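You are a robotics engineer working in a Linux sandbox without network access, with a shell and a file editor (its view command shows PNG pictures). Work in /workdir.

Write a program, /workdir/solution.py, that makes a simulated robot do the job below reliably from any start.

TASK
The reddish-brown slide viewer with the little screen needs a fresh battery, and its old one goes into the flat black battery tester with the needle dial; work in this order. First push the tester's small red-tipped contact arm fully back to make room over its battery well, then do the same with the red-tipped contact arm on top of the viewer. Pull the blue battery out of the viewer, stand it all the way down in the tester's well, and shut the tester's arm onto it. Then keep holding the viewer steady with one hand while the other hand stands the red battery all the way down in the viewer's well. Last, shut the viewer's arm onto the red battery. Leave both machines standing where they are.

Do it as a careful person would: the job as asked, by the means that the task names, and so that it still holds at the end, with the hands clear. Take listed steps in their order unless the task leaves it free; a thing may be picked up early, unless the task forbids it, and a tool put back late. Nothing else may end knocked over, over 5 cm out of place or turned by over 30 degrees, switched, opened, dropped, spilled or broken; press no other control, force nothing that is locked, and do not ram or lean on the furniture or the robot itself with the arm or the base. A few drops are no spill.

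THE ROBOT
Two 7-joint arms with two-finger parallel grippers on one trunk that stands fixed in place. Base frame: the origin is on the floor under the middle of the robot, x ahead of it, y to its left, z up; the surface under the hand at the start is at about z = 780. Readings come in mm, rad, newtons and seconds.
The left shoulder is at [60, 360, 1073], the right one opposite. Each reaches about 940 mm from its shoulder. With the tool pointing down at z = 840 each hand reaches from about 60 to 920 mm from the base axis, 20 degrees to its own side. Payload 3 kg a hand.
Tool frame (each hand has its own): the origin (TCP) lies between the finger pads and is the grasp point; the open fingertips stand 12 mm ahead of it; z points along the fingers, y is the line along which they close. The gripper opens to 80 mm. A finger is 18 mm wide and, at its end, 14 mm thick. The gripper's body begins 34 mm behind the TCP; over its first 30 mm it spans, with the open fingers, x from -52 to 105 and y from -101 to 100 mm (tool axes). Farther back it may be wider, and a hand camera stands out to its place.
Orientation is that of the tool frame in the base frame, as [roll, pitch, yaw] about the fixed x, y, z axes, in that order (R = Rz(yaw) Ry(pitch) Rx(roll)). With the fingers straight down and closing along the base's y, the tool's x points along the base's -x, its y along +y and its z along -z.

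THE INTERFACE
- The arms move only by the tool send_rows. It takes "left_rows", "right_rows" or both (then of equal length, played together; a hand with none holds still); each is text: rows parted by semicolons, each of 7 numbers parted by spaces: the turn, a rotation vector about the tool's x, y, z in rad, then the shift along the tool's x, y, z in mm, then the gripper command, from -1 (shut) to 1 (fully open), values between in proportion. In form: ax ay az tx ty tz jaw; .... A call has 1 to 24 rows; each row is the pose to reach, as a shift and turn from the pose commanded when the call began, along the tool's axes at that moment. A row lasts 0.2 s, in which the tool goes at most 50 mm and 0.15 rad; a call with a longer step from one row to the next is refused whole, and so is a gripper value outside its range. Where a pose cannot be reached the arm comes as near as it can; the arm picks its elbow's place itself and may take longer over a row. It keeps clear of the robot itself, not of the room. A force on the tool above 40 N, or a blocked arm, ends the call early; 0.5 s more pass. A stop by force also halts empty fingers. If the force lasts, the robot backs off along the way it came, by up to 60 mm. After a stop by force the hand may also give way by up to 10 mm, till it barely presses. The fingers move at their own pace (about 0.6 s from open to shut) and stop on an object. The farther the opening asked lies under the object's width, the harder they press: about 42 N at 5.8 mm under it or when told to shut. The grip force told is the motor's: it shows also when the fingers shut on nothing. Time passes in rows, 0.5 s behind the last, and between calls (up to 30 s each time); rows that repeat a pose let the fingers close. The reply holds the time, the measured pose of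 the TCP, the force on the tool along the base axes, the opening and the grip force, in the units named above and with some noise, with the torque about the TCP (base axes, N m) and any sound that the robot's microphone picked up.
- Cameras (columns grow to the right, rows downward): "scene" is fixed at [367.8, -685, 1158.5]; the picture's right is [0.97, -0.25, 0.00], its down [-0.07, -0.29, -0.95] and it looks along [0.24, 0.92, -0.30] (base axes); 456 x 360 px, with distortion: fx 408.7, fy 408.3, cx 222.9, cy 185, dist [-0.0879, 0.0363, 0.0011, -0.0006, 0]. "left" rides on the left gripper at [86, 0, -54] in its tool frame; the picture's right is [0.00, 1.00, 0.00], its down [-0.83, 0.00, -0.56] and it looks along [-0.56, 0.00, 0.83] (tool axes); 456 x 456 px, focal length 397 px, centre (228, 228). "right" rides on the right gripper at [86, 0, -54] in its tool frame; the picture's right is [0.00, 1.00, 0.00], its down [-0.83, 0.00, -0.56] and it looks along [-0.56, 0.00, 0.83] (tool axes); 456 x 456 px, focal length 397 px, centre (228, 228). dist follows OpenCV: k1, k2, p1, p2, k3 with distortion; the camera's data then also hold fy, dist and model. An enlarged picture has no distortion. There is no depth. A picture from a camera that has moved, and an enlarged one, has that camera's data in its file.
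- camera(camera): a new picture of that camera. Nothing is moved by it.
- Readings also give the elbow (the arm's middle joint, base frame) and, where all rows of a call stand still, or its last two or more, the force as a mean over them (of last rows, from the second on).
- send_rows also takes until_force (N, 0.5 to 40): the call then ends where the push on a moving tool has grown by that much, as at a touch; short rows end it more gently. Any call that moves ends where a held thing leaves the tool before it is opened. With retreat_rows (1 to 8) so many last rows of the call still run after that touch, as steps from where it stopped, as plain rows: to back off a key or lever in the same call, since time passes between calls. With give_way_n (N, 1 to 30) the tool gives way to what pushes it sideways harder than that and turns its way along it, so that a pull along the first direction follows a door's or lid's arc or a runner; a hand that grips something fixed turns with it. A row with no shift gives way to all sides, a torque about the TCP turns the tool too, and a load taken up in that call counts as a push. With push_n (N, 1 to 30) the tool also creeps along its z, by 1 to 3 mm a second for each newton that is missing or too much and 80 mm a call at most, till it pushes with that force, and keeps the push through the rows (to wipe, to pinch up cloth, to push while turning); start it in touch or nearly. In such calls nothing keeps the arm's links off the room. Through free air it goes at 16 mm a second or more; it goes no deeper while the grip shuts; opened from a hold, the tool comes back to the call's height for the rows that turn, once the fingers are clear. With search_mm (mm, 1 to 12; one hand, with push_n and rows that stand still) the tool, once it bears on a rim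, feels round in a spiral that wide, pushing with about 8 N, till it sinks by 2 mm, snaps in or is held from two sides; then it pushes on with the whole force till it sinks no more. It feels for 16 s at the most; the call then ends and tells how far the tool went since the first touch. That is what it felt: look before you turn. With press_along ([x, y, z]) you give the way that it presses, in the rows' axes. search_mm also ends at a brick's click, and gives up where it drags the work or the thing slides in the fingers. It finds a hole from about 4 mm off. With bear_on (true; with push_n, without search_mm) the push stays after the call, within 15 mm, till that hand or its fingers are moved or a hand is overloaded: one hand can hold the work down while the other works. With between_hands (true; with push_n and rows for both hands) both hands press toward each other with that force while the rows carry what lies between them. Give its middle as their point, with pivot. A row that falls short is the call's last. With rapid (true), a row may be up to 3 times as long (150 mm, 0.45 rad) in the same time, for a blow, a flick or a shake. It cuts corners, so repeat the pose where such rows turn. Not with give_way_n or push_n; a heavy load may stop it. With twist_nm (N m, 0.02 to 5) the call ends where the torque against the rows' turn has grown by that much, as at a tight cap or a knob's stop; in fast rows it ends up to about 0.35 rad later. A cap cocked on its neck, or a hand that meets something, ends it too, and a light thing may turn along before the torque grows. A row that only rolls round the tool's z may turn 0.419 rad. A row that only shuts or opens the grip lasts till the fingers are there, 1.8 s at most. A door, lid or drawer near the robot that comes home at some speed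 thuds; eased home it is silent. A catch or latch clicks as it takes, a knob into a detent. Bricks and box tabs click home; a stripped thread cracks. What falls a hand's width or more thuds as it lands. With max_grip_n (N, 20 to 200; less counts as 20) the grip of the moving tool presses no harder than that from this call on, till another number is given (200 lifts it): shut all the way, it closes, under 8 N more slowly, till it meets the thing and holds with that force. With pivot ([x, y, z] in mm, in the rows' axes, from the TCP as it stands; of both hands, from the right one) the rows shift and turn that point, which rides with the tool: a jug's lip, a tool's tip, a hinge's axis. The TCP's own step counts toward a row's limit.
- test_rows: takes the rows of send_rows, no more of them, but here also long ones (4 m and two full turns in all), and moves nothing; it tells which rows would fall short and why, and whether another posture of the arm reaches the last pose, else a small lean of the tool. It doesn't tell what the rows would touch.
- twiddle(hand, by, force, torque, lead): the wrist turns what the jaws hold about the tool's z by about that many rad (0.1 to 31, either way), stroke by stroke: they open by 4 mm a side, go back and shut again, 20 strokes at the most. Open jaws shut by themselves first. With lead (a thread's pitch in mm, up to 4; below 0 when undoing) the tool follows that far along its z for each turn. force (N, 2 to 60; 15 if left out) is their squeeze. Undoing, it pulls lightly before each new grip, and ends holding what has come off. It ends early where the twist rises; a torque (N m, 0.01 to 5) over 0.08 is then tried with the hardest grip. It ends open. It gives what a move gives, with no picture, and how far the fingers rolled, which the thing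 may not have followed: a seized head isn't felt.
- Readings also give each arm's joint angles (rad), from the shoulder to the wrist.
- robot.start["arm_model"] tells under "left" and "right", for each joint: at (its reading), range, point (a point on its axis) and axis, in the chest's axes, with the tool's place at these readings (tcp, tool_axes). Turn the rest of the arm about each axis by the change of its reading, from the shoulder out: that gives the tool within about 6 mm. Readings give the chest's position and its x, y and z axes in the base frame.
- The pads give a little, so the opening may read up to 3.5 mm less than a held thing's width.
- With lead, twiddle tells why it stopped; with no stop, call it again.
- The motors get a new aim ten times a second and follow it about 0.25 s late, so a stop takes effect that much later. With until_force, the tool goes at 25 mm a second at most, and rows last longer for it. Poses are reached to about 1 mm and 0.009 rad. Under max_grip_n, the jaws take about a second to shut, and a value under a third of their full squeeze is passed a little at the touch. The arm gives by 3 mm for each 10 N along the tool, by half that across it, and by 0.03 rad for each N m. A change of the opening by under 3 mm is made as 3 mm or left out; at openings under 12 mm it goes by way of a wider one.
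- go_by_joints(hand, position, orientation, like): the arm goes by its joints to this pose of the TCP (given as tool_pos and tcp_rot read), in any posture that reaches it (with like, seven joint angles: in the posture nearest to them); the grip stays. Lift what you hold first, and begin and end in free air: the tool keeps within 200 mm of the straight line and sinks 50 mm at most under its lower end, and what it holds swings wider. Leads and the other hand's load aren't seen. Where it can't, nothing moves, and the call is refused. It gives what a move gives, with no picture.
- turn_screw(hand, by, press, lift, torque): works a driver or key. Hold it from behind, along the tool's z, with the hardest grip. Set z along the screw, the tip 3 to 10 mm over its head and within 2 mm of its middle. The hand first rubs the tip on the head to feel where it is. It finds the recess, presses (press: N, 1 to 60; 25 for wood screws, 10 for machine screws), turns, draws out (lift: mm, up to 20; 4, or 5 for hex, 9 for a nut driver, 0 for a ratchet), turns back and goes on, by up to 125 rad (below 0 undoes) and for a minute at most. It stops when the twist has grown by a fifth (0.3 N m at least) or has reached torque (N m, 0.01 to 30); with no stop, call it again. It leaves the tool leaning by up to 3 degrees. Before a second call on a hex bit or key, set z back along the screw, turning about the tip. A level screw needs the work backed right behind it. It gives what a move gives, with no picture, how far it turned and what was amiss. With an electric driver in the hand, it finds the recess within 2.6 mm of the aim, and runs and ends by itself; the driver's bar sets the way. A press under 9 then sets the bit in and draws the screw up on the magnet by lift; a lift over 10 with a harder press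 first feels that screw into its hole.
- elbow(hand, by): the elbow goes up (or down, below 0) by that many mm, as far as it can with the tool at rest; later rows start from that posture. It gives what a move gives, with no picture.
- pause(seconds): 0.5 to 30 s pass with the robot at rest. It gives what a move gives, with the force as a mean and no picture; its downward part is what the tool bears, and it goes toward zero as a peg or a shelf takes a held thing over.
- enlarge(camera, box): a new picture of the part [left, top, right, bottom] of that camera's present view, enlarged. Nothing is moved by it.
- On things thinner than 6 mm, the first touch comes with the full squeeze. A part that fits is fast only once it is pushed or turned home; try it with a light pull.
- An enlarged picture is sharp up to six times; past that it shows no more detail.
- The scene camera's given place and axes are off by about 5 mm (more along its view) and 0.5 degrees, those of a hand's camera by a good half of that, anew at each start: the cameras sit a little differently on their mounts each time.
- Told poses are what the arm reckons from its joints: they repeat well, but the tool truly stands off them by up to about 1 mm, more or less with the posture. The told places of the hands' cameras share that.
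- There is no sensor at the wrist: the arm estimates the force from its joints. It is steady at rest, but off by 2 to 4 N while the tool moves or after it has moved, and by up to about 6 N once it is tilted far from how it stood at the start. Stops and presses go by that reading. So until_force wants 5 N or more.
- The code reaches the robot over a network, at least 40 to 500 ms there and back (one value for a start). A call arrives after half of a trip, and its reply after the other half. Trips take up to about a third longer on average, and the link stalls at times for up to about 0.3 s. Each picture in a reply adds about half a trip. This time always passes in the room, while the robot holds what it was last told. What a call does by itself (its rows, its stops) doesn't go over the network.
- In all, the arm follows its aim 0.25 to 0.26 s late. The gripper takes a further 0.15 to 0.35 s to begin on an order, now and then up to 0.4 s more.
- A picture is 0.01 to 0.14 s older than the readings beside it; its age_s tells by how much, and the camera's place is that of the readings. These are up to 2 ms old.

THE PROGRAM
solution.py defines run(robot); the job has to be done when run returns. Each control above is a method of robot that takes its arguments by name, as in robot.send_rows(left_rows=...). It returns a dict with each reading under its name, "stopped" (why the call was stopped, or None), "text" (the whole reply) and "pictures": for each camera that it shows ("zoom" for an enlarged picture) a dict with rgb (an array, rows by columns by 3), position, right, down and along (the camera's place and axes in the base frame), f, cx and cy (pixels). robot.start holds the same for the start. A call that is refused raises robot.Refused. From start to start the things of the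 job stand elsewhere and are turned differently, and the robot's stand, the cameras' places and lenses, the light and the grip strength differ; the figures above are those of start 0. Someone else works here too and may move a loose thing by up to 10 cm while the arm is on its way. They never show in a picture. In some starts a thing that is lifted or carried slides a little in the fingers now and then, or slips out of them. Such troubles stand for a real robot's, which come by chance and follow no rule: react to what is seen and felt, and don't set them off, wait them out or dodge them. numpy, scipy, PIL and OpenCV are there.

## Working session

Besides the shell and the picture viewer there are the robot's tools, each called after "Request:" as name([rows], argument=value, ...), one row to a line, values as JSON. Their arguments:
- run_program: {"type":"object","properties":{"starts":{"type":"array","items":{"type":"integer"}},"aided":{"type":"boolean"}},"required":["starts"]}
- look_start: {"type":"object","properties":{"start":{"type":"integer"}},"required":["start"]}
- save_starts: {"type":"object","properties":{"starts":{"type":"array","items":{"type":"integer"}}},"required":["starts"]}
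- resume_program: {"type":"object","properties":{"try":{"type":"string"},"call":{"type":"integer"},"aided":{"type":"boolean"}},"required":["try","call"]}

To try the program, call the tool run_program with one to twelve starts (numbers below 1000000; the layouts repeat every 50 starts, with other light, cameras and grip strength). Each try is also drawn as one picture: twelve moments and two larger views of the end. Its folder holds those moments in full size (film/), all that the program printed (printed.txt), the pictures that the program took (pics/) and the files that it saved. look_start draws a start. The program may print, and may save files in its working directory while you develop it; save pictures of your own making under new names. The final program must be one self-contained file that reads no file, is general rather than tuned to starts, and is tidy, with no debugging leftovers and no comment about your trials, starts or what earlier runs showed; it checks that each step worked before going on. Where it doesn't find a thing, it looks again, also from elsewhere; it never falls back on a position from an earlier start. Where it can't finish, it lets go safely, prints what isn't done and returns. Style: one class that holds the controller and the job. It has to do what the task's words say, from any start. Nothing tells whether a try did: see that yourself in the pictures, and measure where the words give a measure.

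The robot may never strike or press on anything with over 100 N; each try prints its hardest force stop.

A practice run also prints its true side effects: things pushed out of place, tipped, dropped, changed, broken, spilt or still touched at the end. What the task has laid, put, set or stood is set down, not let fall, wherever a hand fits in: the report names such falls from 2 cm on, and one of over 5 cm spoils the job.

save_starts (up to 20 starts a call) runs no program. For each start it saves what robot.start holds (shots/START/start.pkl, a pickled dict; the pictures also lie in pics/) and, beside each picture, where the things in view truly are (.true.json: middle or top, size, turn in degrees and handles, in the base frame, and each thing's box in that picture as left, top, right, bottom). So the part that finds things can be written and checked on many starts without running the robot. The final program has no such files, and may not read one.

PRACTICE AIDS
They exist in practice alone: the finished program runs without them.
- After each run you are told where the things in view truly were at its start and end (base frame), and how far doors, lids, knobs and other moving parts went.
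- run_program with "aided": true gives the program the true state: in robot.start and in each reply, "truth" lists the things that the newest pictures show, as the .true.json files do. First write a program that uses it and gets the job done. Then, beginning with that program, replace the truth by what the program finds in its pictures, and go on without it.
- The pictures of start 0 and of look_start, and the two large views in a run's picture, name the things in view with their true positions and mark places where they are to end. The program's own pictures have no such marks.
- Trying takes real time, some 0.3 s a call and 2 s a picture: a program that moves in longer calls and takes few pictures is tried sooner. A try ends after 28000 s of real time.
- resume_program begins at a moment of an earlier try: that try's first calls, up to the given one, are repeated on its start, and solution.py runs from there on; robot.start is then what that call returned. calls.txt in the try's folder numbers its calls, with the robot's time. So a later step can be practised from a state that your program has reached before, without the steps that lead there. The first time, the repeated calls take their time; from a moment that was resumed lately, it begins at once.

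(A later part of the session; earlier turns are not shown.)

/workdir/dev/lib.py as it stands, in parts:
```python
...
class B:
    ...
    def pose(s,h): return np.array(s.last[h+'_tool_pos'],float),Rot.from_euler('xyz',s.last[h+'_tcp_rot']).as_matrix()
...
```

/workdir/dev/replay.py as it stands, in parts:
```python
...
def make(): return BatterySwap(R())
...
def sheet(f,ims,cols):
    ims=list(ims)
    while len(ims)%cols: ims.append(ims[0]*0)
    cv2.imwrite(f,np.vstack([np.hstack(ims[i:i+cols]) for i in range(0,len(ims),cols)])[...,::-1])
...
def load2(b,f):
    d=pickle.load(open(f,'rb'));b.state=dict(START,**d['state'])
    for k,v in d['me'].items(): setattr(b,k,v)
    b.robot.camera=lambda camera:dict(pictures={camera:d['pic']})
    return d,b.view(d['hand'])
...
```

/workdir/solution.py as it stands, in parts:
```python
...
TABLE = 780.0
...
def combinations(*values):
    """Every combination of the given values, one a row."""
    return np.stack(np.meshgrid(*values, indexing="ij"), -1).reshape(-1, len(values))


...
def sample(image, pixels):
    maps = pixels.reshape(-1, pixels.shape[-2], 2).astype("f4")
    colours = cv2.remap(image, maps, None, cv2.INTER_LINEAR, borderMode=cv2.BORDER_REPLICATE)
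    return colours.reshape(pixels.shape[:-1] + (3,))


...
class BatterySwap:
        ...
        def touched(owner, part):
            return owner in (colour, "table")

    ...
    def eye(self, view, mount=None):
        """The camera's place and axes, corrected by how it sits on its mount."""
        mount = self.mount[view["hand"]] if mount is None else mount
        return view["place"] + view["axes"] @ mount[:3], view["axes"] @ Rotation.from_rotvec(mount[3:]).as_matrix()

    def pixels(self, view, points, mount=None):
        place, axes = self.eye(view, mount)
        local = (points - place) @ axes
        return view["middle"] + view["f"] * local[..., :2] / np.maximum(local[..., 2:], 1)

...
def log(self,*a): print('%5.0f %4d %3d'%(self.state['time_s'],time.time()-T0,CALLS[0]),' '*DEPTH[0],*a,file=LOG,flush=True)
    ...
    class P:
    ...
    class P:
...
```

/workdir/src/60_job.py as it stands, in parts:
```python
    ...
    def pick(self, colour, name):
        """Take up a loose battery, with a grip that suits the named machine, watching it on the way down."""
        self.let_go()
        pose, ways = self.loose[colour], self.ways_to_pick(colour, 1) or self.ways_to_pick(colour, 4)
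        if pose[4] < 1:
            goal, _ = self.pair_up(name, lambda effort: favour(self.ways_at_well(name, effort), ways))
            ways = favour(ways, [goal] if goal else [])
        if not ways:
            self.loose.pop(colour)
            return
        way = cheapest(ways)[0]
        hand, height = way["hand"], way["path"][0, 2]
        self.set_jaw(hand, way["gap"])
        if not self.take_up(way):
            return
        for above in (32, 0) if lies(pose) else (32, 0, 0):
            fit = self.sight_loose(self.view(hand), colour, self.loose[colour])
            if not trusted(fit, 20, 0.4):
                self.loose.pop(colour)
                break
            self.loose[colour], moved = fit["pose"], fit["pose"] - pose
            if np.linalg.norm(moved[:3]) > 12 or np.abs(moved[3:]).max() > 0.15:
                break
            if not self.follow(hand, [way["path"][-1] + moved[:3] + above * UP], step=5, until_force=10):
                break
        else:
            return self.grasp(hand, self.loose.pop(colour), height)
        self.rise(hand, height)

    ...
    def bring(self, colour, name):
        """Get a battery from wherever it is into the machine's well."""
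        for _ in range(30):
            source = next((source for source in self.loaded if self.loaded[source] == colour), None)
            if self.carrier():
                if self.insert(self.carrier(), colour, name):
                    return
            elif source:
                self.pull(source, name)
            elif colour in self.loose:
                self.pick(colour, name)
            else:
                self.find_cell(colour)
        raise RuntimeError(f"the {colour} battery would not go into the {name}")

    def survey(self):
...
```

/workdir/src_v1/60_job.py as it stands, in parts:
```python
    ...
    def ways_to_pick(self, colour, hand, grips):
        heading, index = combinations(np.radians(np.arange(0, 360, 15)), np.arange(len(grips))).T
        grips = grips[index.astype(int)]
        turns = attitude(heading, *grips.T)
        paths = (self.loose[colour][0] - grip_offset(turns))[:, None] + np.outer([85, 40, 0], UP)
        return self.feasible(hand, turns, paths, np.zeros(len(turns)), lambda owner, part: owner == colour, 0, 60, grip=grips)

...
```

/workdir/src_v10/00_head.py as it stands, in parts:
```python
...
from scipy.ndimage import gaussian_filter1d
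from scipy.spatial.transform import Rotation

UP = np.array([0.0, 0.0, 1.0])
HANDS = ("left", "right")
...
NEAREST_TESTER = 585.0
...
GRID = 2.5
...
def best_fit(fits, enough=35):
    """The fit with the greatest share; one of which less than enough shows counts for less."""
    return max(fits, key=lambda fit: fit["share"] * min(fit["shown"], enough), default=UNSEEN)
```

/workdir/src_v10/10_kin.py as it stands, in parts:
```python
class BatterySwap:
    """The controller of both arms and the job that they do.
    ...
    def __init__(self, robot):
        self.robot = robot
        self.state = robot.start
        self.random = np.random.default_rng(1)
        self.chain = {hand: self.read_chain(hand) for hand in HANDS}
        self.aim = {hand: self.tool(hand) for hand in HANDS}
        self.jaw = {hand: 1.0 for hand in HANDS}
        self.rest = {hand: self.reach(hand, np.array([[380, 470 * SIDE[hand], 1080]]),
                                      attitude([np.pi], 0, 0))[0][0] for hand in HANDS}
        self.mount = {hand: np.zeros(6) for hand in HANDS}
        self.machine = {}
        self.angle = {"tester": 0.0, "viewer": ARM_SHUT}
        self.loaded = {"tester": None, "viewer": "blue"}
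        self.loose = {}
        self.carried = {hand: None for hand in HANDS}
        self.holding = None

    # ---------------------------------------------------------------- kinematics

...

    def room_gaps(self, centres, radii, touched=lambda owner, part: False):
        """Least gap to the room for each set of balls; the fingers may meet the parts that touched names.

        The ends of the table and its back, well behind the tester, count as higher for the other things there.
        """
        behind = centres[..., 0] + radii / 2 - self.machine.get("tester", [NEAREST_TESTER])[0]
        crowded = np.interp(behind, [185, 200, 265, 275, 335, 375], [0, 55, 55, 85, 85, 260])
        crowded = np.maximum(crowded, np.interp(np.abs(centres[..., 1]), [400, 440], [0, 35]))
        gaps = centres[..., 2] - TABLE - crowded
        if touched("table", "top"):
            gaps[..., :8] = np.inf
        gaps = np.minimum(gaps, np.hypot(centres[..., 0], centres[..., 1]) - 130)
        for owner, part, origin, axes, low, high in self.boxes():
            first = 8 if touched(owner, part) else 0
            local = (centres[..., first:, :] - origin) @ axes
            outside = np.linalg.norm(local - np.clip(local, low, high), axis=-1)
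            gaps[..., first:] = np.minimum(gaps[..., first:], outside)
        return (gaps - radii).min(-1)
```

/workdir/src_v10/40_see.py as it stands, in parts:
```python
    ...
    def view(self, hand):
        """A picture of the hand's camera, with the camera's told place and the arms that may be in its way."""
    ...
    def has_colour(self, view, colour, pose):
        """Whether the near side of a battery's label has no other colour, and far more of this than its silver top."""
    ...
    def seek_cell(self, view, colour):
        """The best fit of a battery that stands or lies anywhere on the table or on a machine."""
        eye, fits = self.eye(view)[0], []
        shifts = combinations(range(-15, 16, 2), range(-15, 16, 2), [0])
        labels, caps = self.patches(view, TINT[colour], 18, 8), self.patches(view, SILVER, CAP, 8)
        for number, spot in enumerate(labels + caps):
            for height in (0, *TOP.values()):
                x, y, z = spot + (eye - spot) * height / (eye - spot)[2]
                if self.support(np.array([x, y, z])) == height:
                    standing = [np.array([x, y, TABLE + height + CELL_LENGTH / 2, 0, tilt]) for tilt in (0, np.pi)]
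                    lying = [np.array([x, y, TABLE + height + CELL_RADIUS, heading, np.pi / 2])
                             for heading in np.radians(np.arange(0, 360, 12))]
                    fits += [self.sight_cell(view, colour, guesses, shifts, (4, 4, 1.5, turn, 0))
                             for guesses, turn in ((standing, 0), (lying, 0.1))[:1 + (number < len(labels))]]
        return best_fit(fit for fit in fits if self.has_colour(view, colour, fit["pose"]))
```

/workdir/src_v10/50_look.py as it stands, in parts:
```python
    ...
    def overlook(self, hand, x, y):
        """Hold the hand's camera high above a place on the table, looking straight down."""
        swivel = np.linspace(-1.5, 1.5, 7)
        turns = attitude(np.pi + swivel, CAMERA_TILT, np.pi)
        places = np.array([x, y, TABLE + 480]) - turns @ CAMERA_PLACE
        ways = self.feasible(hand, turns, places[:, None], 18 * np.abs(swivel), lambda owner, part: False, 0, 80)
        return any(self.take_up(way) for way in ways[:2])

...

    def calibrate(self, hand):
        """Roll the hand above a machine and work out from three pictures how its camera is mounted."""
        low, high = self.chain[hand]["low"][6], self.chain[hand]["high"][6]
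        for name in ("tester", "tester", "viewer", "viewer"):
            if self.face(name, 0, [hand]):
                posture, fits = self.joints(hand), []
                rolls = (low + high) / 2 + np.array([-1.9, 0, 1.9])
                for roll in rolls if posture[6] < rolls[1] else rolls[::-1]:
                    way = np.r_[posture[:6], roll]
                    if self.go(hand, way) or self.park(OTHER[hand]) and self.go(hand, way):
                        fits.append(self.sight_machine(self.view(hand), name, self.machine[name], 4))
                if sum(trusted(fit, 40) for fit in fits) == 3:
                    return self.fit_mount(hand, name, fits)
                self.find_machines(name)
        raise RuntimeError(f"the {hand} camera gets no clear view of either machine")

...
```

Request:
run_program(starts=[615,607,371,623], aided=true)

```text
start 615: the program ran to its end; ended at 51 s after 36 calls; force stops 0; side effects: none; picture: runs/042_start615/film.png
truly, at the start (base frame, mm): tester contact arm middle [577.0, 140.0, 846.0], turned to -0.0 degrees (shut 0.0, open 100.0); viewer contact arm middle [706.0, -306.0, 877.0], turned to 1.8 degrees (shut 0.0, open 100.0); battery middle [705.0, -299.0, 850.0], turned -177.0 degrees; tester well top [585.0, 140.0, 795.0], turned -90.0 degrees; slide viewer middle [665.0, -318.0, 827.0], turned 3.0 degrees; battery middle [627.0, -88.0, 805.0], turned -10.0 degrees; viewer battery well top [705.0, -298.0, 825.0], turned 3.0 degrees; test key middle [560.0, 202.0, 824.0], slid to -0.0 (shut 0.0, open 4.0); battery tester middle [580.0, 180.0, 812.0], turned -90.0 degrees; old statement middle [722.0, 160.0, 780.0], turned -92.0 degrees; viewer switch middle [707.0, -367.0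, 816.0], turned to 0.0 degrees (shut 0.0, open 60.0); book plate middle [722.0, 335.0, 780.0], turned -88.0 degrees
truly, at the end (base frame, mm): tester contact arm middle [577.0, 140.0, 846.0], turned to -0.0 degrees (shut 0.0, open 100.0); viewer contact arm middle [706.0, -306.0, 877.0], turned to 1.8 degrees (shut 0.0, open 100.0); battery middle [705.0, -299.0, 850.0], turned -177.0 degrees; tester well top [585.0, 140.0, 795.0], turned -90.0 degrees; slide viewer middle [665.0, -318.0, 827.0], turned 3.0 degrees; battery middle [627.0, -88.0, 805.0], turned -10.0 degrees; viewer battery well top [705.0, -298.0, 825.0], turned 3.0 degrees; viewer switch middle [707.0, -367.0, 816.0], turned to 0.0 degrees (shut 0.0, open 60.0); battery middle [800.0, -430.0, 805.0], turned -157.0 degrees; book plate middle [722.0, 335.0, 780.0], turned -88.0 degrees; rechargeable battery middle [800.0, -385.0, 805.0], turned -180.0 degrees; tare key middle [702.0, 486.0, 805.0], slid to -0.0 (shut 0.0, open 4.0); test key middle [560.0, 202.0, 824.0], slid to -0.0 (shut 0.0, open 4.0); rechargeable battery middle [800.0, -340.0, 805.0], turned -71.0 degrees; coin saucer middle [770.0, -560.0, 789.0], turned 90.0 degrees; record card middle [850.0, 335.0, 780.0], turned -90.0 degrees
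truly, parts that move: tester contact arm turns from 0 (shut) to 100 (open) degrees: -0 at the start, -0 to -0 on the way, -0 at the end; viewer contact arm turns from 0 (shut) to 100 (open) degrees: 1.8 at the start, 1.8 to 1.8 on the way, 1.8 at the end; test key slides from 0 (shut) to 4 (open) mm: -0 at the start, -0 to -0 on the way, -0 at the end; viewer switch turns from 0 (shut) to 60 (open) degrees: 0 at the start, 0 to 0 on the way, 0 at the end; tare key slides from 0 (shut) to 4 (open) mm: -0 at the start, -0 to -0 on the way, -0 at the end; repeat switch slides from 0 (shut) to 30 (open) mm: 0 at the start, 0 to 0 on the way, 0 at the end

start 607: the program ran to its end; ended at 62 s after 36 calls; force stops 0; side effects: none; picture: runs/042_start607/film.png
truly, at the start (base frame, mm): tester contact arm middle [677.0, 240.0, 846.0], turned to -0.0 degrees (shut 0.0, open 100.0); viewer contact arm middle [685.0, -143.0, 877.0], turned to 1.8 degrees (shut 0.0, open 100.0); battery middle [691.0, -148.0, 850.0], turned 50.0 degrees; tester well top [685.0, 240.0, 795.0], turned -90.0 degrees; slide viewer middle [703.0, -105.0, 827.0], turned -130.0 degrees; battery middle [722.0, 143.0, 805.0], turned -52.0 degrees; viewer battery well top [691.0, -148.0, 825.0], turned -130.0 degrees; viewer switch middle [639.0, -102.0, 816.0], turned to 0.0 degrees (shut 0.0, open 60.0); test key middle [660.0, 302.0, 824.0], slid to -0.0 (shut 0.0, open 4.0); battery tester middle [680.0, 280.0, 812.0], turned -90.0 degrees; old statement middle [822.0, 260.0, 780.0], turned -92.0 degrees
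truly, at the end (base frame, mm): tester contact arm middle [677.0, 240.0, 846.0], turned to -0.0 degrees (shut 0.0, open 100.0); viewer contact arm middle [685.0, -143.0, 877.0], turned to 1.8 degrees (shut 0.0, open 100.0); battery middle [691.0, -148.0, 850.0], turned 50.0 degrees; tester well top [685.0, 240.0, 795.0], turned -90.0 degrees; slide viewer middle [703.0, -105.0, 827.0], turned -130.0 degrees; battery middle [722.0, 143.0, 805.0], turned -52.0 degrees; viewer battery well top [691.0, -148.0, 825.0], turned -130.0 degrees; battery middle [900.0, -330.0, 805.0], turned -157.0 degrees; book plate middle [822.0, 435.0, 780.0], turned -88.0 degrees; rechargeable battery middle [900.0, -285.0, 805.0], turned -180.0 degrees; tare key middle [802.0, 586.0, 805.0], slid to -0.0 (shut 0.0, open 4.0); test key middle [660.0, 302.0, 824.0], slid to -0.0 (shut 0.0, open 4.0); rechargeable battery middle [900.0, -240.0, 805.0], turned -71.0 degrees; coin saucer middle [870.0, -460.0, 789.0], turned 90.0 degrees; record card middle [950.0, 435.0, 780.0], turned -90.0 degrees; battery tester middle [680.0, 280.0, 812.0], turned -90.0 degrees
truly, parts that move: tester contact arm turns from 0 (shut) to 100 (open) degrees: -0 at the start, -0 to -0 on the way, -0 at the end; viewer contact arm turns from 0 (shut) to 100 (open) degrees: 1.8 at the start, 1.8 to 1.8 on the way, 1.8 at the end; viewer switch turns from 0 (shut) to 60 (open) degrees: 0 at the start, 0 to 0 on the way, 0 at the end; test key slides from 0 (shut) to 4 (open) mm: -0 at the start, -0 to -0 on the way, -0 at the end; tare key slides from 0 (shut) to 4 (open) mm: -0 at the start, -0 to -0 on the way, -0 at the end; repeat switch slides from 0 (shut) to 30 (open) mm: 0 at the start, 0 to 0 on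 the way, 0 at the end

start 371: the program ran to its end; ended at 71 s after 41 calls; force stops 0; side effects: none; picture: runs/042_start371/film.png
truly, at the start (base frame, mm): tester contact arm middle [577.0, 90.0, 846.0], turned to -0.0 degrees (shut 0.0, open 100.0); viewer contact arm middle [706.0, -84.0, 877.0], turned to 1.8 degrees (shut 0.0, open 100.0); battery middle [699.0, -85.0, 850.0], turned -79.0 degrees; tester well top [585.0, 90.0, 795.0], turned -90.0 degrees; slide viewer middle [724.0, -122.0, 827.0], turned 101.0 degrees; battery middle [460.0, 87.0, 805.0], turned 146.0 degrees; viewer battery well top [699.0, -85.0, 825.0], turned 101.0 degrees; test key middle [560.0, 152.0, 824.0], slid to -0.0 (shut 0.0, open 4.0); battery tester middle [580.0, 130.0, 812.0], turned -90.0 degrees; rechargeable battery middle [800.0, -390.0, 805.0], turned -71.0 degrees; old statement middle [722.0, 110.0, 780.0], turned -92.0 degrees; book plate middle [722.0, 285.0, 780.0], turned -88.0 degrees; rechargeable battery middle [800.0, -435.0, 805.0], turned -180.0 degrees; staple strip middle [865.0, -280.0, 783.0], turned -90.0 degrees; rubber stamp middle [875.0, -170.0, 819.0], turned -90.0 degrees; staple strip middle [865.0, -315.0, 783.0], turned -83.0 degrees
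truly, at the end (base frame, mm): tester contact arm middle [577.0, 90.0, 846.0], turned to -0.0 degrees (shut 0.0, open 100.0); viewer contact arm middle [706.0, -84.0, 877.0], turned to 1.8 degrees (shut 0.0, open 100.0); battery middle [699.0, -85.0, 850.0], turned -79.0 degrees; tester well top [585.0, 90.0, 795.0], turned -90.0 degrees; slide viewer middle [724.0, -122.0, 827.0], turned 101.0 degrees; battery middle [460.0, 87.0, 805.0], turned 146.0 degrees; viewer battery well top [699.0, -85.0, 825.0], turned 101.0 degrees; battery middle [800.0, -480.0, 805.0], turned -157.0 degrees; rechargeable battery middle [800.0, -435.0, 805.0], turned -180.0 degrees; book plate middle [722.0, 285.0, 780.0], turned -88.0 degrees; test key middle [560.0, 152.0, 824.0], slid to -0.0 (shut 0.0, open 4.0); tare key middle [702.0, 436.0, 805.0], slid to -0.0 (shut 0.0, open 4.0); rechargeable battery middle [800.0, -390.0, 805.0], turned -71.0 degrees; coin saucer middle [770.0, -610.0, 789.0], turned 90.0 degrees; record card middle [850.0, 285.0, 780.0], turned -90.0 degrees; battery tester middle [580.0, 130.0, 812.0], turned -90.0 degrees
truly, parts that move: tester contact arm turns from 0 (shut) to 100 (open) degrees: -0 at the start, -0 to -0 on the way, -0 at the end; viewer contact arm turns from 0 (shut) to 100 (open) degrees: 1.8 at the start, 1.8 to 1.8 on the way, 1.8 at the end; test key slides from 0 (shut) to 4 (open) mm: -0 at the start, -0 to -0 on the way, -0 at the end; tare key slides from 0 (shut) to 4 (open) mm: -0 at the start, -0 to -0 on the way, -0 at the end; viewer switch turns from 0 (shut) to 60 (open) degrees: 0 at the start, 0 to 0 on the way, 0 at the end; sorting table left drawer slides from 0 (shut) to 288 (open) mm: 0 at the start, 0 to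 0 on the way, 0 at the end; seal press lever turns from 0 (shut) to 36 (open) degrees: -0 at the start, -0 to -0 on the way, -0 at the end; repeat switch slides from 0 (shut) to 30 (open) mm: 0 at the start, 0 to 0 on the way, 0 at the end

start 623: the program ran to its end; ended at 64 s after 36 calls; force stops 0; side effects: none; picture: runs/042_start623/film.png
truly, at the start (base frame, mm): tester contact arm middle [627.0, 140.0, 846.0], turned to -0.0 degrees (shut 0.0, open 100.0); viewer contact arm middle [651.0, -111.0, 877.0], turned to 1.8 degrees (shut 0.0, open 100.0); battery middle [657.0, -116.0, 850.0], turned 51.0 degrees; tester well top [635.0, 140.0, 795.0], turned -90.0 degrees; slide viewer middle [669.0, -73.0, 827.0], turned -129.0 degrees; battery middle [607.0, 71.0, 805.0], turned -103.0 degrees; viewer battery well top [657.0, -116.0, 825.0], turned -129.0 degrees; test key middle [610.0, 202.0, 824.0], slid to -0.0 (shut 0.0, open 4.0); battery tester middle [630.0, 180.0, 812.0], turned -90.0 degrees; viewer switch middle [605.0, -71.0, 816.0], turned to 0.0 degrees (shut 0.0, open 60.0); book plate middle [772.0, 335.0, 780.0], turned -88.0 degrees; stamp pad middle [600.0, 550.0, 787.0], turned 90.0 degrees; old statement middle [772.0, 160.0, 780.0], turned -92.0 degrees; tare key middle [752.0, 486.0, 805.0], slid to -0.0 (shut 0.0, open 4.0); rechargeable battery middle [850.0, -340.0, 805.0], turned -71.0 degrees; rechargeable battery middle [850.0, -385.0, 805.0], turned -180.0 degrees
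truly, at the end (base frame, mm): tester contact arm middle [627.0, 140.0, 846.0], turned to -0.0 degrees (shut 0.0, open 100.0); viewer contact arm middle [651.0, -111.0, 877.0], turned to 1.8 degrees (shut 0.0, open 100.0); battery middle [657.0, -116.0, 850.0], turned 51.0 degrees; tester well top [635.0, 140.0, 795.0], turned -90.0 degrees; slide viewer middle [669.0, -73.0, 827.0], turned -129.0 degrees; battery middle [607.0, 71.0, 805.0], turned -103.0 degrees; viewer battery well top [657.0, -116.0, 825.0], turned -129.0 degrees; battery middle [850.0, -430.0, 805.0], turned -157.0 degrees; book plate middle [772.0, 335.0, 780.0], turned -88.0 degrees; rechargeable battery middle [850.0, -385.0, 805.0], turned -180.0 degrees; tare key middle [752.0, 486.0, 805.0], slid to -0.0 (shut 0.0, open 4.0); test key middle [610.0, 202.0, 824.0], slid to -0.0 (shut 0.0, open 4.0); rechargeable battery middle [850.0, -340.0, 805.0], turned -71.0 degrees; coin saucer middle [820.0, -560.0, 789.0], turned 90.0 degrees; record card middle [900.0, 335.0, 780.0], turned -90.0 degrees; battery tester middle [630.0, 180.0, 812.0], turned -90.0 degrees
truly, parts that move: tester contact arm turns from 0 (shut) to 100 (open) degrees: -0 at the start, -0 to -0 on the way, -0 at the end; viewer contact arm turns from 0 (shut) to 100 (open) degrees: 1.8 at the start, 1.8 to 1.8 on the way, 1.8 at the end; test key slides from 0 (shut) to 4 (open) mm: -0 at the start, -0 to -0 on the way, -0 at the end; viewer switch turns from 0 (shut) to 60 (open) degrees: 0 at the start, 0 to 0 on the way, 0 at the end; tare key slides from 0 (shut) to 4 (open) mm: -0 at the start, -0 to -0 on the way, -0 at the end; repeat switch slides from 0 (shut) to 30 (open) mm: 0 at the start, 0 to 0 on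 the way, 0 at the end
```

```bash
cd /workdir; export OMP_NUM_THREADS=1; cp dev/solution_041.py solution.py; grep -h PAIR runs/042_start*/log.txt | cut -c15-; ls runs/042_start615/*.pkl | tail -9; cat > dev/t_relief.py <<'EOF'
from replay import *
def pairs():
    for run in sorted(glob.glob('/workdir/runs/042_*')):
        L=[l.split() for l in open(run+'/log.txt') if 'PAIR' in l];F=sorted(glob.glob(run+'/*_run.pkl'));k=0;cur=[]
        for l in L:
            if l[8]=='True': cur.append(F[k]);k+=1
            if l[7]=='-40':
                if len(cur)==2: yield run[-3:],np.array([float(l[5]),float(l[6])]),cur
                cur=[]
def relief(b,views,spot,step=1.25):
    span=np.arange(-260,260,step);grid=combinations(span,-span,[TABLE]).reshape(len(span),len(span),3)+np.r_[spot,0]
    eyes=[b.eye(v)[0] for v in views];px=[b.pixels(v,grid) for v in views]
    pair=[cv2.convertScaleAbs(cv2.GaussianBlur(sample(v['logs'],p),(0,0),.8),alpha=70,beta=-150) for v,p in zip(views,px)]
    shift=cv2.StereoSGBM_create(-4,48,5,600,4000,1,15,10,60,2).compute(*pair)/16*step
    share=shift/(shift+np.linalg.norm(eyes[0]-eyes[1]))
    inside=np.all([(np.abs(p-v['middle'])<v['middle']).all(-1) for v,p in zip(views,px)],0)
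    return grid+(eyes[0]-grid)*share[...,None],pair,inside
if __name__=='__main__':
    ims=[]
    for run,spot,F in list(pairs())[int(sys.argv[1]):int(sys.argv[2])]:
        b=make();V=[load2(b,f)[1] for f in F];P,pair,inside=relief(b,V,spot)
        h=P[...,2]-780;c=cv2.applyColorMap(np.clip(h*2+20,0,255).astype('u1'),cv2.COLORMAP_TURBO)[...,::-1].copy();c[h<-25]=0;c[~inside]//=3
        cv2.circle(c,(208,208),152,(255,255,255));ims+=[pair[0][::-1],c[::-1]];print(run,spot.round(),'median h',np.median(h[inside&(h>-25)]).round(1))
    sheet('/tmp/rel.png',ims,4)
EOF
cd dev; python3 t_relief.py 0 8
```

```text
  PAIR right 819.9426357155555 -274.7821141751787 40 True [0.825 0.002 0.565]
  PAIR right 819.9426357155555 -274.7821141751787 -40 True [0.825 0.000 0.565]
  PAIR right 754.9426357155555 -469.7821141751787 40 True [0.827 -0.002 0.562]
  PAIR right 754.9426357155555 -469.7821141751787 -40 True [0.725 -0.395 0.564]
  PAIR left 814.9426357155555 -59.78211417517872 40 True [0.828 0.002 0.561]
  PAIR left 814.9426357155555 -59.78211417517872 -40 True [0.828 0.004 0.561]
  PAIR left 784.9426357155555 320.2178858248213 40 True [0.826 -0.002 0.564]
  PAIR left 784.9426357155555 320.2178858248213 -40 True [0.826 -0.002 0.564]
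  PAIR right 920.0363469878567 -124.0701015938769 40 True [0.828 0.002 0.561]
  PAIR right 920.0363469878567 -124.0701015938769 -40 True [0.826 0.000 0.564]
  PAIR right 855.0363469878567 -319.07010159387687 40 True [0.827 0.002 0.562]
  PAIR right 855.0363469878567 -319.07010159387687 -40 True [0.827 0.002 0.562]
  PAIR left 915.0363469878567 90.9298984061231 40 True [0.825 -0.003 0.565]
  PAIR left 915.0363469878567 90.9298984061231 -40 True [0.825 -0.002 0.565]
  PAIR left 885.0363469878567 470.92989840612313 40 True [0.827 -0.002 0.562]
  PAIR left 885.0363469878567 470.92989840612313 -40 True [0.826 -0.002 0.564]
  PAIR right 819.928844250167 -224.93319500299782 40 True [0.829 0.003 0.560]
  PAIR right 819.928844250167 -224.93319500299782 -40 True [0.828 -0.002 0.561]
  PAIR right 754.928844250167 -419.9331950029978 40 True [0.826 -0.002 0.564]
  PAIR right 754.928844250167 -419.9331950029978 -40 True [0.828 -0.002 0.561]
  PAIR left 814.928844250167 -9.93319500299782 40 True [0.828 0.003 0.561]
  PAIR left 814.928844250167 -9.93319500299782 -40 True [0.826 -0.002 0.563]
  PAIR left 784.928844250167 370.0668049970022 40 True [0.829 -0.001 0.559]
  PAIR left 784.928844250167 370.0668049970022 -40 True [0.829 -0.001 0.559]
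  PAIR right 869.2760037003306 -224.58461146200554 40 True [0.828 -0.002 0.561]
  PAIR right 869.2760037003306 -224.58461146200554 -40 True [0.826 -0.000 0.563]
  PAIR right 804.2760037003306 -419.58461146200557 40 True [0.827 0.000 0.562]
  PAIR right 804.2760037003306 -419.58461146200557 -40 True [0.828 0.001 0.561]
  PAIR left 864.2760037003306 -9.58461146200554 40 True [0.828 0.002 0.561]
  PAIR left 864.2760037003306 -9.58461146200554 -40 True [0.829 0.003 0.559]
  PAIR left 834.2760037003306 370.41538853799443 40 True [0.828 -0.002 0.561]
  PAIR left 834.2760037003306 370.41538853799443 -40 True [0.829 -0.003 0.559]
runs/042_start615/10_right_survey.pkl
runs/042_start615/11_right_run.pkl
runs/042_start615/12_right_run.pkl
runs/042_start615/13_right_run.pkl
runs/042_start615/14_right_run.pkl
runs/042_start615/15_left_run.pkl
runs/042_start615/16_left_run.pkl
runs/042_start615/17_left_run.pkl
runs/042_start615/18_left_run.pkl
371 [ 820. -275.] median h 3.2
371 [ 755. -470.] median h -5.3
371 [815. -60.] median h 1.0
371 [785. 320.] median h 0.0
607 [ 920. -124.] median h 1.4
607 [ 855. -319.] median h 1.9
607 [915.  91.] median h 0.5
607 [885. 471.] median h 0.0
```

View /tmp/rel.png

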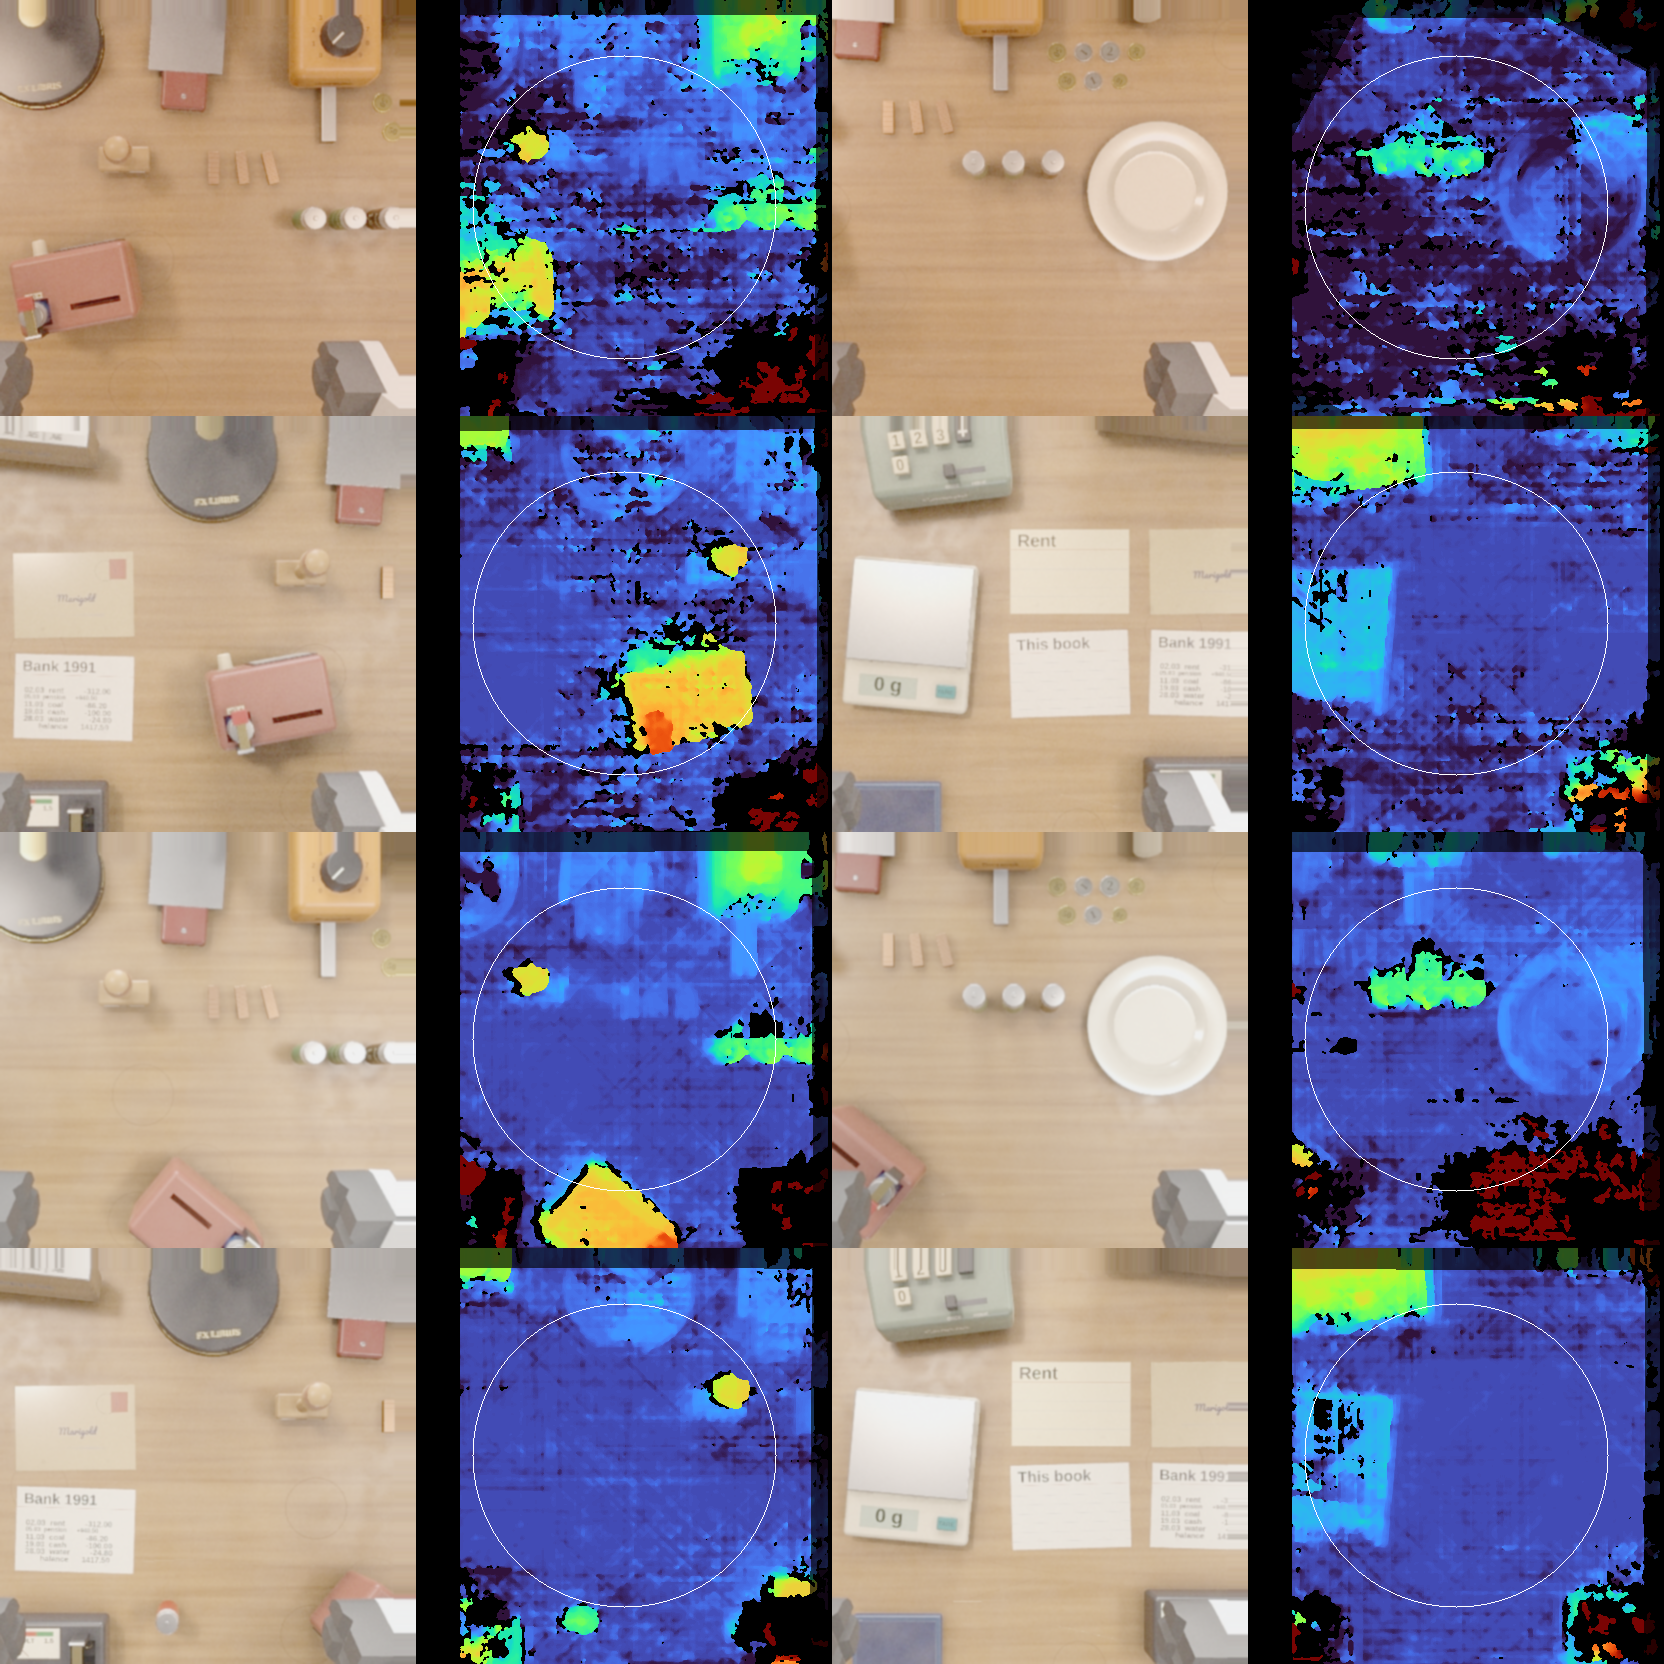

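```bash
cd /workdir; export OMP_NUM_THREADS=1; python3 - <<'EOF'
def sub(f,a,b):
    s=open(f).read();assert s.count(a)==1,(f,a,s.count(a));open(f,'w').write(s.replace(a,b))
sub('src/00_head.py','from scipy.spatial.transform','from scipy.spatial import cKDTree\nfrom scipy.spatial.transform')
sub('src/00_head.py','        self.holding = None\n','        self.holding = None\n        self.clutter = None\n')
sub('src/10_kin.py','''    def room_gaps(self, centres, radii, touched=lambda owner, part: False):
        """Least gap to the room for each set of balls; the fingers may meet the parts that touched names.

        The ends of the table and its back, well behind the tester, count as higher for the other things there.
        """
        behind = centres[..., 0] + radii / 2 - self.machine.get("tester", [NEAREST_TESTER])[0]
        crowded = np.interp(behind, [185, 200, 265, 275, 335, 375], [0, 55, 55, 85, 85, 260])
        crowded = np.maximum(crowded, np.interp(np.abs(centres[..., 1]), [400, 440], [0, 35]))
        gaps = centres[..., 2] - TABLE - crowded
        if touched("table", "top"):
            gaps[..., :8] = np.inf
''','''    def crowding(self, places, margin):
        """How high other things may stand at places: at the ends of the table, and at its back behind the tester."""
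        behind = places[..., 0] + margin - self.machine.get("tester", [NEAREST_TESTER])[0]
        return np.maximum(np.interp(behind, [185, 200, 265, 275, 335, 375], [0, 55, 55, 85, 85, 260]),
                          np.interp(np.abs(places[..., 1]), [400, 440], [0, 35]))

    def room_gaps(self, centres, radii, touched=lambda owner, part: False):
        """Least gap to the room for each set of balls; the fingers may meet the parts that touched names."""
        crowded = self.crowding(centres, radii / 2)
        if self.clutter:
            crowded[(np.linalg.norm(centres[..., :2] - self.clutter["middle"], axis=-1) < 150) & (crowded < 100)] = 0
        gaps = centres[..., 2] - TABLE - crowded
        if touched("table", "top"):
            gaps[..., :8] = np.inf
        if self.clutter:
            gaps = np.minimum(gaps, self.clutter["points"].query(centres, distance_upper_bound=120)[0])
''')
sub('src/40_see.py','''        return best_fit(fit for fit in fits if self.has_colour(view, colour, fit["pose"]))
''','''        return best_fit(fit for fit in fits if self.has_colour(view, colour, fit["pose"]))

    def sight_clutter(self, far, near, middle):
        """Points that fill the other things round a place, from two pictures taken one behind the other."""
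        span = np.arange(-300, 300, GRID / 2)
        grid = combinations(middle[1] + span, middle[0] + span, [TABLE])[:, [1, 0, 2]].reshape(len(span), -1, 3)
        pair = [cv2.GaussianBlur(sample(view["logs"], self.pixels(view, grid)), (0, 0), 0.8) for view in (far, near)]
        matcher = cv2.StereoSGBM_create(-4, 32, 5, 600, 4000, 1, 15, 10, speckleWindowSize=60, speckleRange=2)
        shifts = matcher.compute(*(cv2.convertScaleAbs(logs[:, ::-1], alpha=70, beta=-150) for logs in pair))[:, ::-1]
        shares = 1 - 1 / (1 + shifts[..., None] / 32 * GRID / np.linalg.norm(far["place"] - near["place"]))
        tops = (grid + shares * (self.eye(far)[0] - grid))[::3, ::3].reshape(-1, 3)
        tops = tops[self.room_gaps(tops[:, None], np.zeros(1), lambda owner, part: owner == "table") > 10]
        points = (tops[:, None] - np.outer(np.arange(0, 100, 6), UP)).reshape(-1, 3)
        heights = points[:, 2] - TABLE
        return points[(heights > 13) & (heights < self.crowding(points, 20))]
''')
sub('src/50_look.py','''    def calibrate(self, hand):
''','''    def measure_clutter(self, middle):
        """See what really stands round a place where the table may be crowded, for plans to go by."""
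        for hand in HANDS if middle[1] > 0 else HANDS[::-1]:
            views = [self.view(hand) for back in (10, 90) if self.overlook(hand, middle[0] - back, middle[1])]
            if len(views) == 2:
                self.clutter = dict(middle=middle, points=cKDTree(self.sight_clutter(*views, middle)))
                return

    def calibrate(self, hand):
''')
sub('src/60_job.py','''        if pose[4] < 1:
            goal''','''        if not ways:
            self.measure_clutter(pose[:2])
            ways = self.ways_to_pick(colour, 4)
        if pose[4] < 1:
            goal''')
sub('src/60_job.py','''                self.pick(colour, name)
''','''                self.pick(colour, name)
                self.clutter = None
''')
EOF
cat > dev/relief0.py <<'EOF'

def run(robot):
    b=BatterySwap(robot);b.survey();T=b.machine['tester']
    for dx,dy in((235,-365),(170,-560),(230,-150),(200,230),(-60,-650)):
        m=T[:2]+[dx,dy];b.clutter=None;b.measure_clutter(m);log(b,'PAIR',*m,N[0],bool(b.clutter))
EOF
./mk.sh; awk 'length>120' solution.py; ./mk.sh dev/aid.py dev/relief0.py; cat dev/mkresume.py
```

```text
# usage: mkresume.py view.pkl 'python code using b' > overlay
import sys,pickle,base64
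d=pickle.load(open(sys.argv[1],'rb'));S=pickle.load(open('/workdir/shots/0/start.pkl','rb'))
me={k:v for k,v in d['me'].items()}
blob=base64.b64encode(pickle.dumps(dict(arm_model=S['arm_model'],me=me))).decode()
print(open('/workdir/dev/aid.py').read())
print(f'''
import base64
def run(robot):
    D=pickle.loads(base64.b64decode("{blob}"))
    class W:
        start=dict(robot.start,arm_model=D['arm_model'])
        def __getattr__(s,k): return getattr(robot,k)
    b=BatterySwap(W())
    for k,v in D['me'].items(): setattr(b,k,v)
    for h in HANDS: b.jaw[h]=-1 if b.carried[h] else b.state[h+'_gripper_width']/40-1
'''+''.join('    '+l+'\n' for l in sys.argv[2].split('\n')))Traceback (most recent call last):
  File "<stdin>", line 4, in <module>
  File "<stdin>", line 2, in sub
AssertionError: ('src/00_head.py', '        self.holding = None\n', 0)
```

Request:
run_program(starts=[615,607,371], aided=true)

```text
start 615: the program crashed; ended at 34 s after 20 calls; force stops 0; side effects: none; picture: runs/043_start615/film.png
truly, at the start (base frame, mm): tester contact arm middle [577.0, 140.0, 846.0], turned to -0.0 degrees (shut 0.0, open 100.0); viewer contact arm middle [706.0, -306.0, 877.0], turned to 1.8 degrees (shut 0.0, open 100.0); battery middle [705.0, -299.0, 850.0], turned -177.0 degrees; tester well top [585.0, 140.0, 795.0], turned -90.0 degrees; slide viewer middle [665.0, -318.0, 827.0], turned 3.0 degrees; battery middle [627.0, -88.0, 805.0], turned -10.0 degrees; viewer battery well top [705.0, -298.0, 825.0], turned 3.0 degrees; test key middle [560.0, 202.0, 824.0], slid to -0.0 (shut 0.0, open 4.0); battery tester middle [580.0, 180.0, 812.0], turned -90.0 degrees; old statement middle [722.0, 160.0, 780.0], turned -92.0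 degrees; viewer switch middle [707.0, -367.0, 816.0], turned to 0.0 degrees (shut 0.0, open 60.0); book plate middle [722.0, 335.0, 780.0], turned -88.0 degrees
truly, at the end (base frame, mm): tester contact arm middle [577.0, 140.0, 846.0], turned to -0.0 degrees (shut 0.0, open 100.0); viewer contact arm middle [706.0, -306.0, 877.0], turned to 1.8 degrees (shut 0.0, open 100.0); battery middle [705.0, -299.0, 850.0], turned -177.0 degrees; tester well top [585.0, 140.0, 795.0], turned -90.0 degrees; slide viewer middle [665.0, -318.0, 827.0], turned 3.0 degrees; battery middle [627.0, -88.0, 805.0], turned -10.0 degrees; viewer battery well top [705.0, -298.0, 825.0], turned 3.0 degrees; viewer switch middle [707.0, -367.0, 816.0], turned to 0.0 degrees (shut 0.0, open 60.0); rechargeable battery middle [800.0, -340.0, 805.0], turned -71.0 degrees; rechargeable battery middle [800.0, -385.0, 805.0], turned -180.0 degrees; battery middle [800.0, -430.0, 805.0], turned -157.0 degrees; staple strip middle [865.0, -300.0, 783.0], turned -76.0 degrees; staple strip middle [865.0, -265.0, 783.0], turned -83.0 degrees; staple strip middle [865.0, -230.0, 783.0], turned -90.0 degrees; rubber stamp middle [875.0, -120.0, 819.0], turned -90.0 degrees; coin saucer middle [770.0, -560.0, 789.0], turned 90.0 degrees
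truly, parts that move: tester contact arm turns from 0 (shut) to 100 (open) degrees: -0 at the start, -0 to -0 on the way, -0 at the end; viewer contact arm turns from 0 (shut) to 100 (open) degrees: 1.8 at the start, 1.8 to 1.8 on the way, 1.8 at the end; test key slides from 0 (shut) to 4 (open) mm: -0 at the start, -0 to -0 on the way, -0 at the end; viewer switch turns from 0 (shut) to 60 (open) degrees: 0 at the start, 0 to 0 on the way, 0 at the end; tare key slides from 0 (shut) to 4 (open) mm: -0 at the start, -0 to -0 on the way, -0 at the end
Traceback (most recent call last):
  File "solution.py", line 1440, in run
    m=T[:2]+[dx,dy];b.clutter=None;b.measure_clutter(m);log(b,'PAIR',*m,N[0],bool(b.clutter))
                                   ^^^^^^^^^^^^^^^^^
AttributeError: 'BatterySwap' object has no attribute 'measure_clutter'

start 607: the program crashed; ended at 41 s after 20 calls; force stops 0; side effects: none; picture: runs/043_start607/film.png
truly, at the start (base frame, mm): tester contact arm middle [677.0, 240.0, 846.0], turned to -0.0 degrees (shut 0.0, open 100.0); viewer contact arm middle [685.0, -143.0, 877.0], turned to 1.8 degrees (shut 0.0, open 100.0); battery middle [691.0, -148.0, 850.0], turned 50.0 degrees; tester well top [685.0, 240.0, 795.0], turned -90.0 degrees; slide viewer middle [703.0, -105.0, 827.0], turned -130.0 degrees; battery middle [722.0, 143.0, 805.0], turned -52.0 degrees; viewer battery well top [691.0, -148.0, 825.0], turned -130.0 degrees; viewer switch middle [639.0, -102.0, 816.0], turned to 0.0 degrees (shut 0.0, open 60.0); test key middle [660.0, 302.0, 824.0], slid to -0.0 (shut 0.0, open 4.0); battery tester middle [680.0, 280.0, 812.0], turned -90.0 degrees; old statement middle [822.0, 260.0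, 780.0], turned -92.0 degrees
truly, at the end (base frame, mm): tester contact arm middle [677.0, 240.0, 846.0], turned to -0.0 degrees (shut 0.0, open 100.0); viewer contact arm middle [685.0, -143.0, 877.0], turned to 1.8 degrees (shut 0.0, open 100.0); battery middle [691.0, -148.0, 850.0], turned 50.0 degrees; tester well top [685.0, 240.0, 795.0], turned -90.0 degrees; slide viewer middle [703.0, -105.0, 827.0], turned -130.0 degrees; battery middle [722.0, 143.0, 805.0], turned -52.0 degrees; viewer battery well top [691.0, -148.0, 825.0], turned -130.0 degrees; viewer switch middle [639.0, -102.0, 816.0], turned to 0.0 degrees (shut 0.0, open 60.0); test key middle [660.0, 302.0, 824.0], slid to -0.0 (shut 0.0, open 4.0); stamp pad middle [650.0, 650.0, 787.0], turned 90.0 degrees; battery tester middle [680.0, 280.0, 812.0], turned -90.0 degrees; old statement middle [822.0, 260.0, 780.0], turned -92.0 degrees
truly, parts that move: tester contact arm turns from 0 (shut) to 100 (open) degrees: -0 at the start, -0 to -0 on the way, -0 at the end; viewer contact arm turns from 0 (shut) to 100 (open) degrees: 1.8 at the start, 1.8 to 1.8 on the way, 1.8 at the end; viewer switch turns from 0 (shut) to 60 (open) degrees: 0 at the start, 0 to 0 on the way, 0 at the end; test key slides from 0 (shut) to 4 (open) mm: -0 at the start, -0 to -0 on the way, -0 at the end; tare key slides from 0 (shut) to 4 (open) mm: -0 at the start, -0 to -0 on the way, -0 at the end
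Traceback (most recent call last):
  File "solution.py", line 1440, in run
    m=T[:2]+[dx,dy];b.clutter=None;b.measure_clutter(m);log(b,'PAIR',*m,N[0],bool(b.clutter))
                                   ^^^^^^^^^^^^^^^^^
AttributeError: 'BatterySwap' object has no attribute 'measure_clutter'

start 371: the program crashed; ended at 49 s after 25 calls; force stops 0; side effects: none; picture: runs/043_start371/film.png
truly, at the start (base frame, mm): tester contact arm middle [577.0, 90.0, 846.0], turned to -0.0 degrees (shut 0.0, open 100.0); viewer contact arm middle [706.0, -84.0, 877.0], turned to 1.8 degrees (shut 0.0, open 100.0); battery middle [699.0, -85.0, 850.0], turned -79.0 degrees; tester well top [585.0, 90.0, 795.0], turned -90.0 degrees; slide viewer middle [724.0, -122.0, 827.0], turned 101.0 degrees; battery middle [460.0, 87.0, 805.0], turned 146.0 degrees; viewer battery well top [699.0, -85.0, 825.0], turned 101.0 degrees; test key middle [560.0, 152.0, 824.0], slid to -0.0 (shut 0.0, open 4.0); battery tester middle [580.0, 130.0, 812.0], turned -90.0 degrees; rechargeable battery middle [800.0, -390.0, 805.0], turned -71.0 degrees; old statement middle [722.0, 110.0, 780.0], turned -92.0 degrees; book plate middle [722.0, 285.0, 780.0], turned -88.0 degrees; rechargeable battery middle [800.0, -435.0, 805.0], turned -180.0 degrees; staple strip middle [865.0, -280.0, 783.0], turned -90.0 degrees; rubber stamp middle [875.0, -170.0, 819.0], turned -90.0 degrees; staple strip middle [865.0, -315.0, 783.0], turned -83.0 degrees
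truly, at the end (base frame, mm): tester contact arm middle [577.0, 90.0, 846.0], turned to -0.0 degrees (shut 0.0, open 100.0); viewer contact arm middle [706.0, -84.0, 877.0], turned to 1.8 degrees (shut 0.0, open 100.0); battery middle [699.0, -85.0, 850.0], turned -79.0 degrees; tester well top [585.0, 90.0, 795.0], turned -90.0 degrees; slide viewer middle [724.0, -122.0, 827.0], turned 101.0 degrees; battery middle [460.0, 87.0, 805.0], turned 146.0 degrees; viewer battery well top [699.0, -85.0, 825.0], turned 101.0 degrees; viewer switch middle [767.0, -74.0, 816.0], turned to 0.0 degrees (shut 0.0, open 60.0); rubber stamp middle [875.0, -170.0, 819.0], turned -90.0 degrees; old statement middle [722.0, 110.0, 780.0], turned -92.0 degrees; staple strip middle [865.0, -280.0, 783.0], turned -90.0 degrees; staple strip middle [865.0, -315.0, 783.0], turned -83.0 degrees; seed envelope middle [850.0, 110.0, 780.0], turned -89.0 degrees; battery tester middle [580.0, 130.0, 812.0], turned -90.0 degrees; stamp pad middle [550.0, 500.0, 787.0], turned 90.0 degrees; test key middle [560.0, 152.0, 824.0], slid to -0.0 (shut 0.0, open 4.0)
truly, parts that move: tester contact arm turns from 0 (shut) to 100 (open) degrees: -0 at the start, -0 to -0 on the way, -0 at the end; viewer contact arm turns from 0 (shut) to 100 (open) degrees: 1.8 at the start, 1.8 to 1.8 on the way, 1.8 at the end; test key slides from 0 (shut) to 4 (open) mm: -0 at the start, -0 to -0 on the way, -0 at the end; tare key slides from 0 (shut) to 4 (open) mm: -0 at the start, -0 to -0 on the way, -0 at the end; viewer switch turns from 0 (shut) to 60 (open) degrees: 0 at the start, 0 to 0 on the way, 0 at the end; sorting table left drawer slides from 0 (shut) to 288 (open) mm: 0 at the start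, 0 to 0 on the way, 0 at the end
Traceback (most recent call last):
  File "solution.py", line 1440, in run
    m=T[:2]+[dx,dy];b.clutter=None;b.measure_clutter(m);log(b,'PAIR',*m,N[0],bool(b.clutter))
                                   ^^^^^^^^^^^^^^^^^
AttributeError: 'BatterySwap' object has no attribute 'measure_clutter'
```

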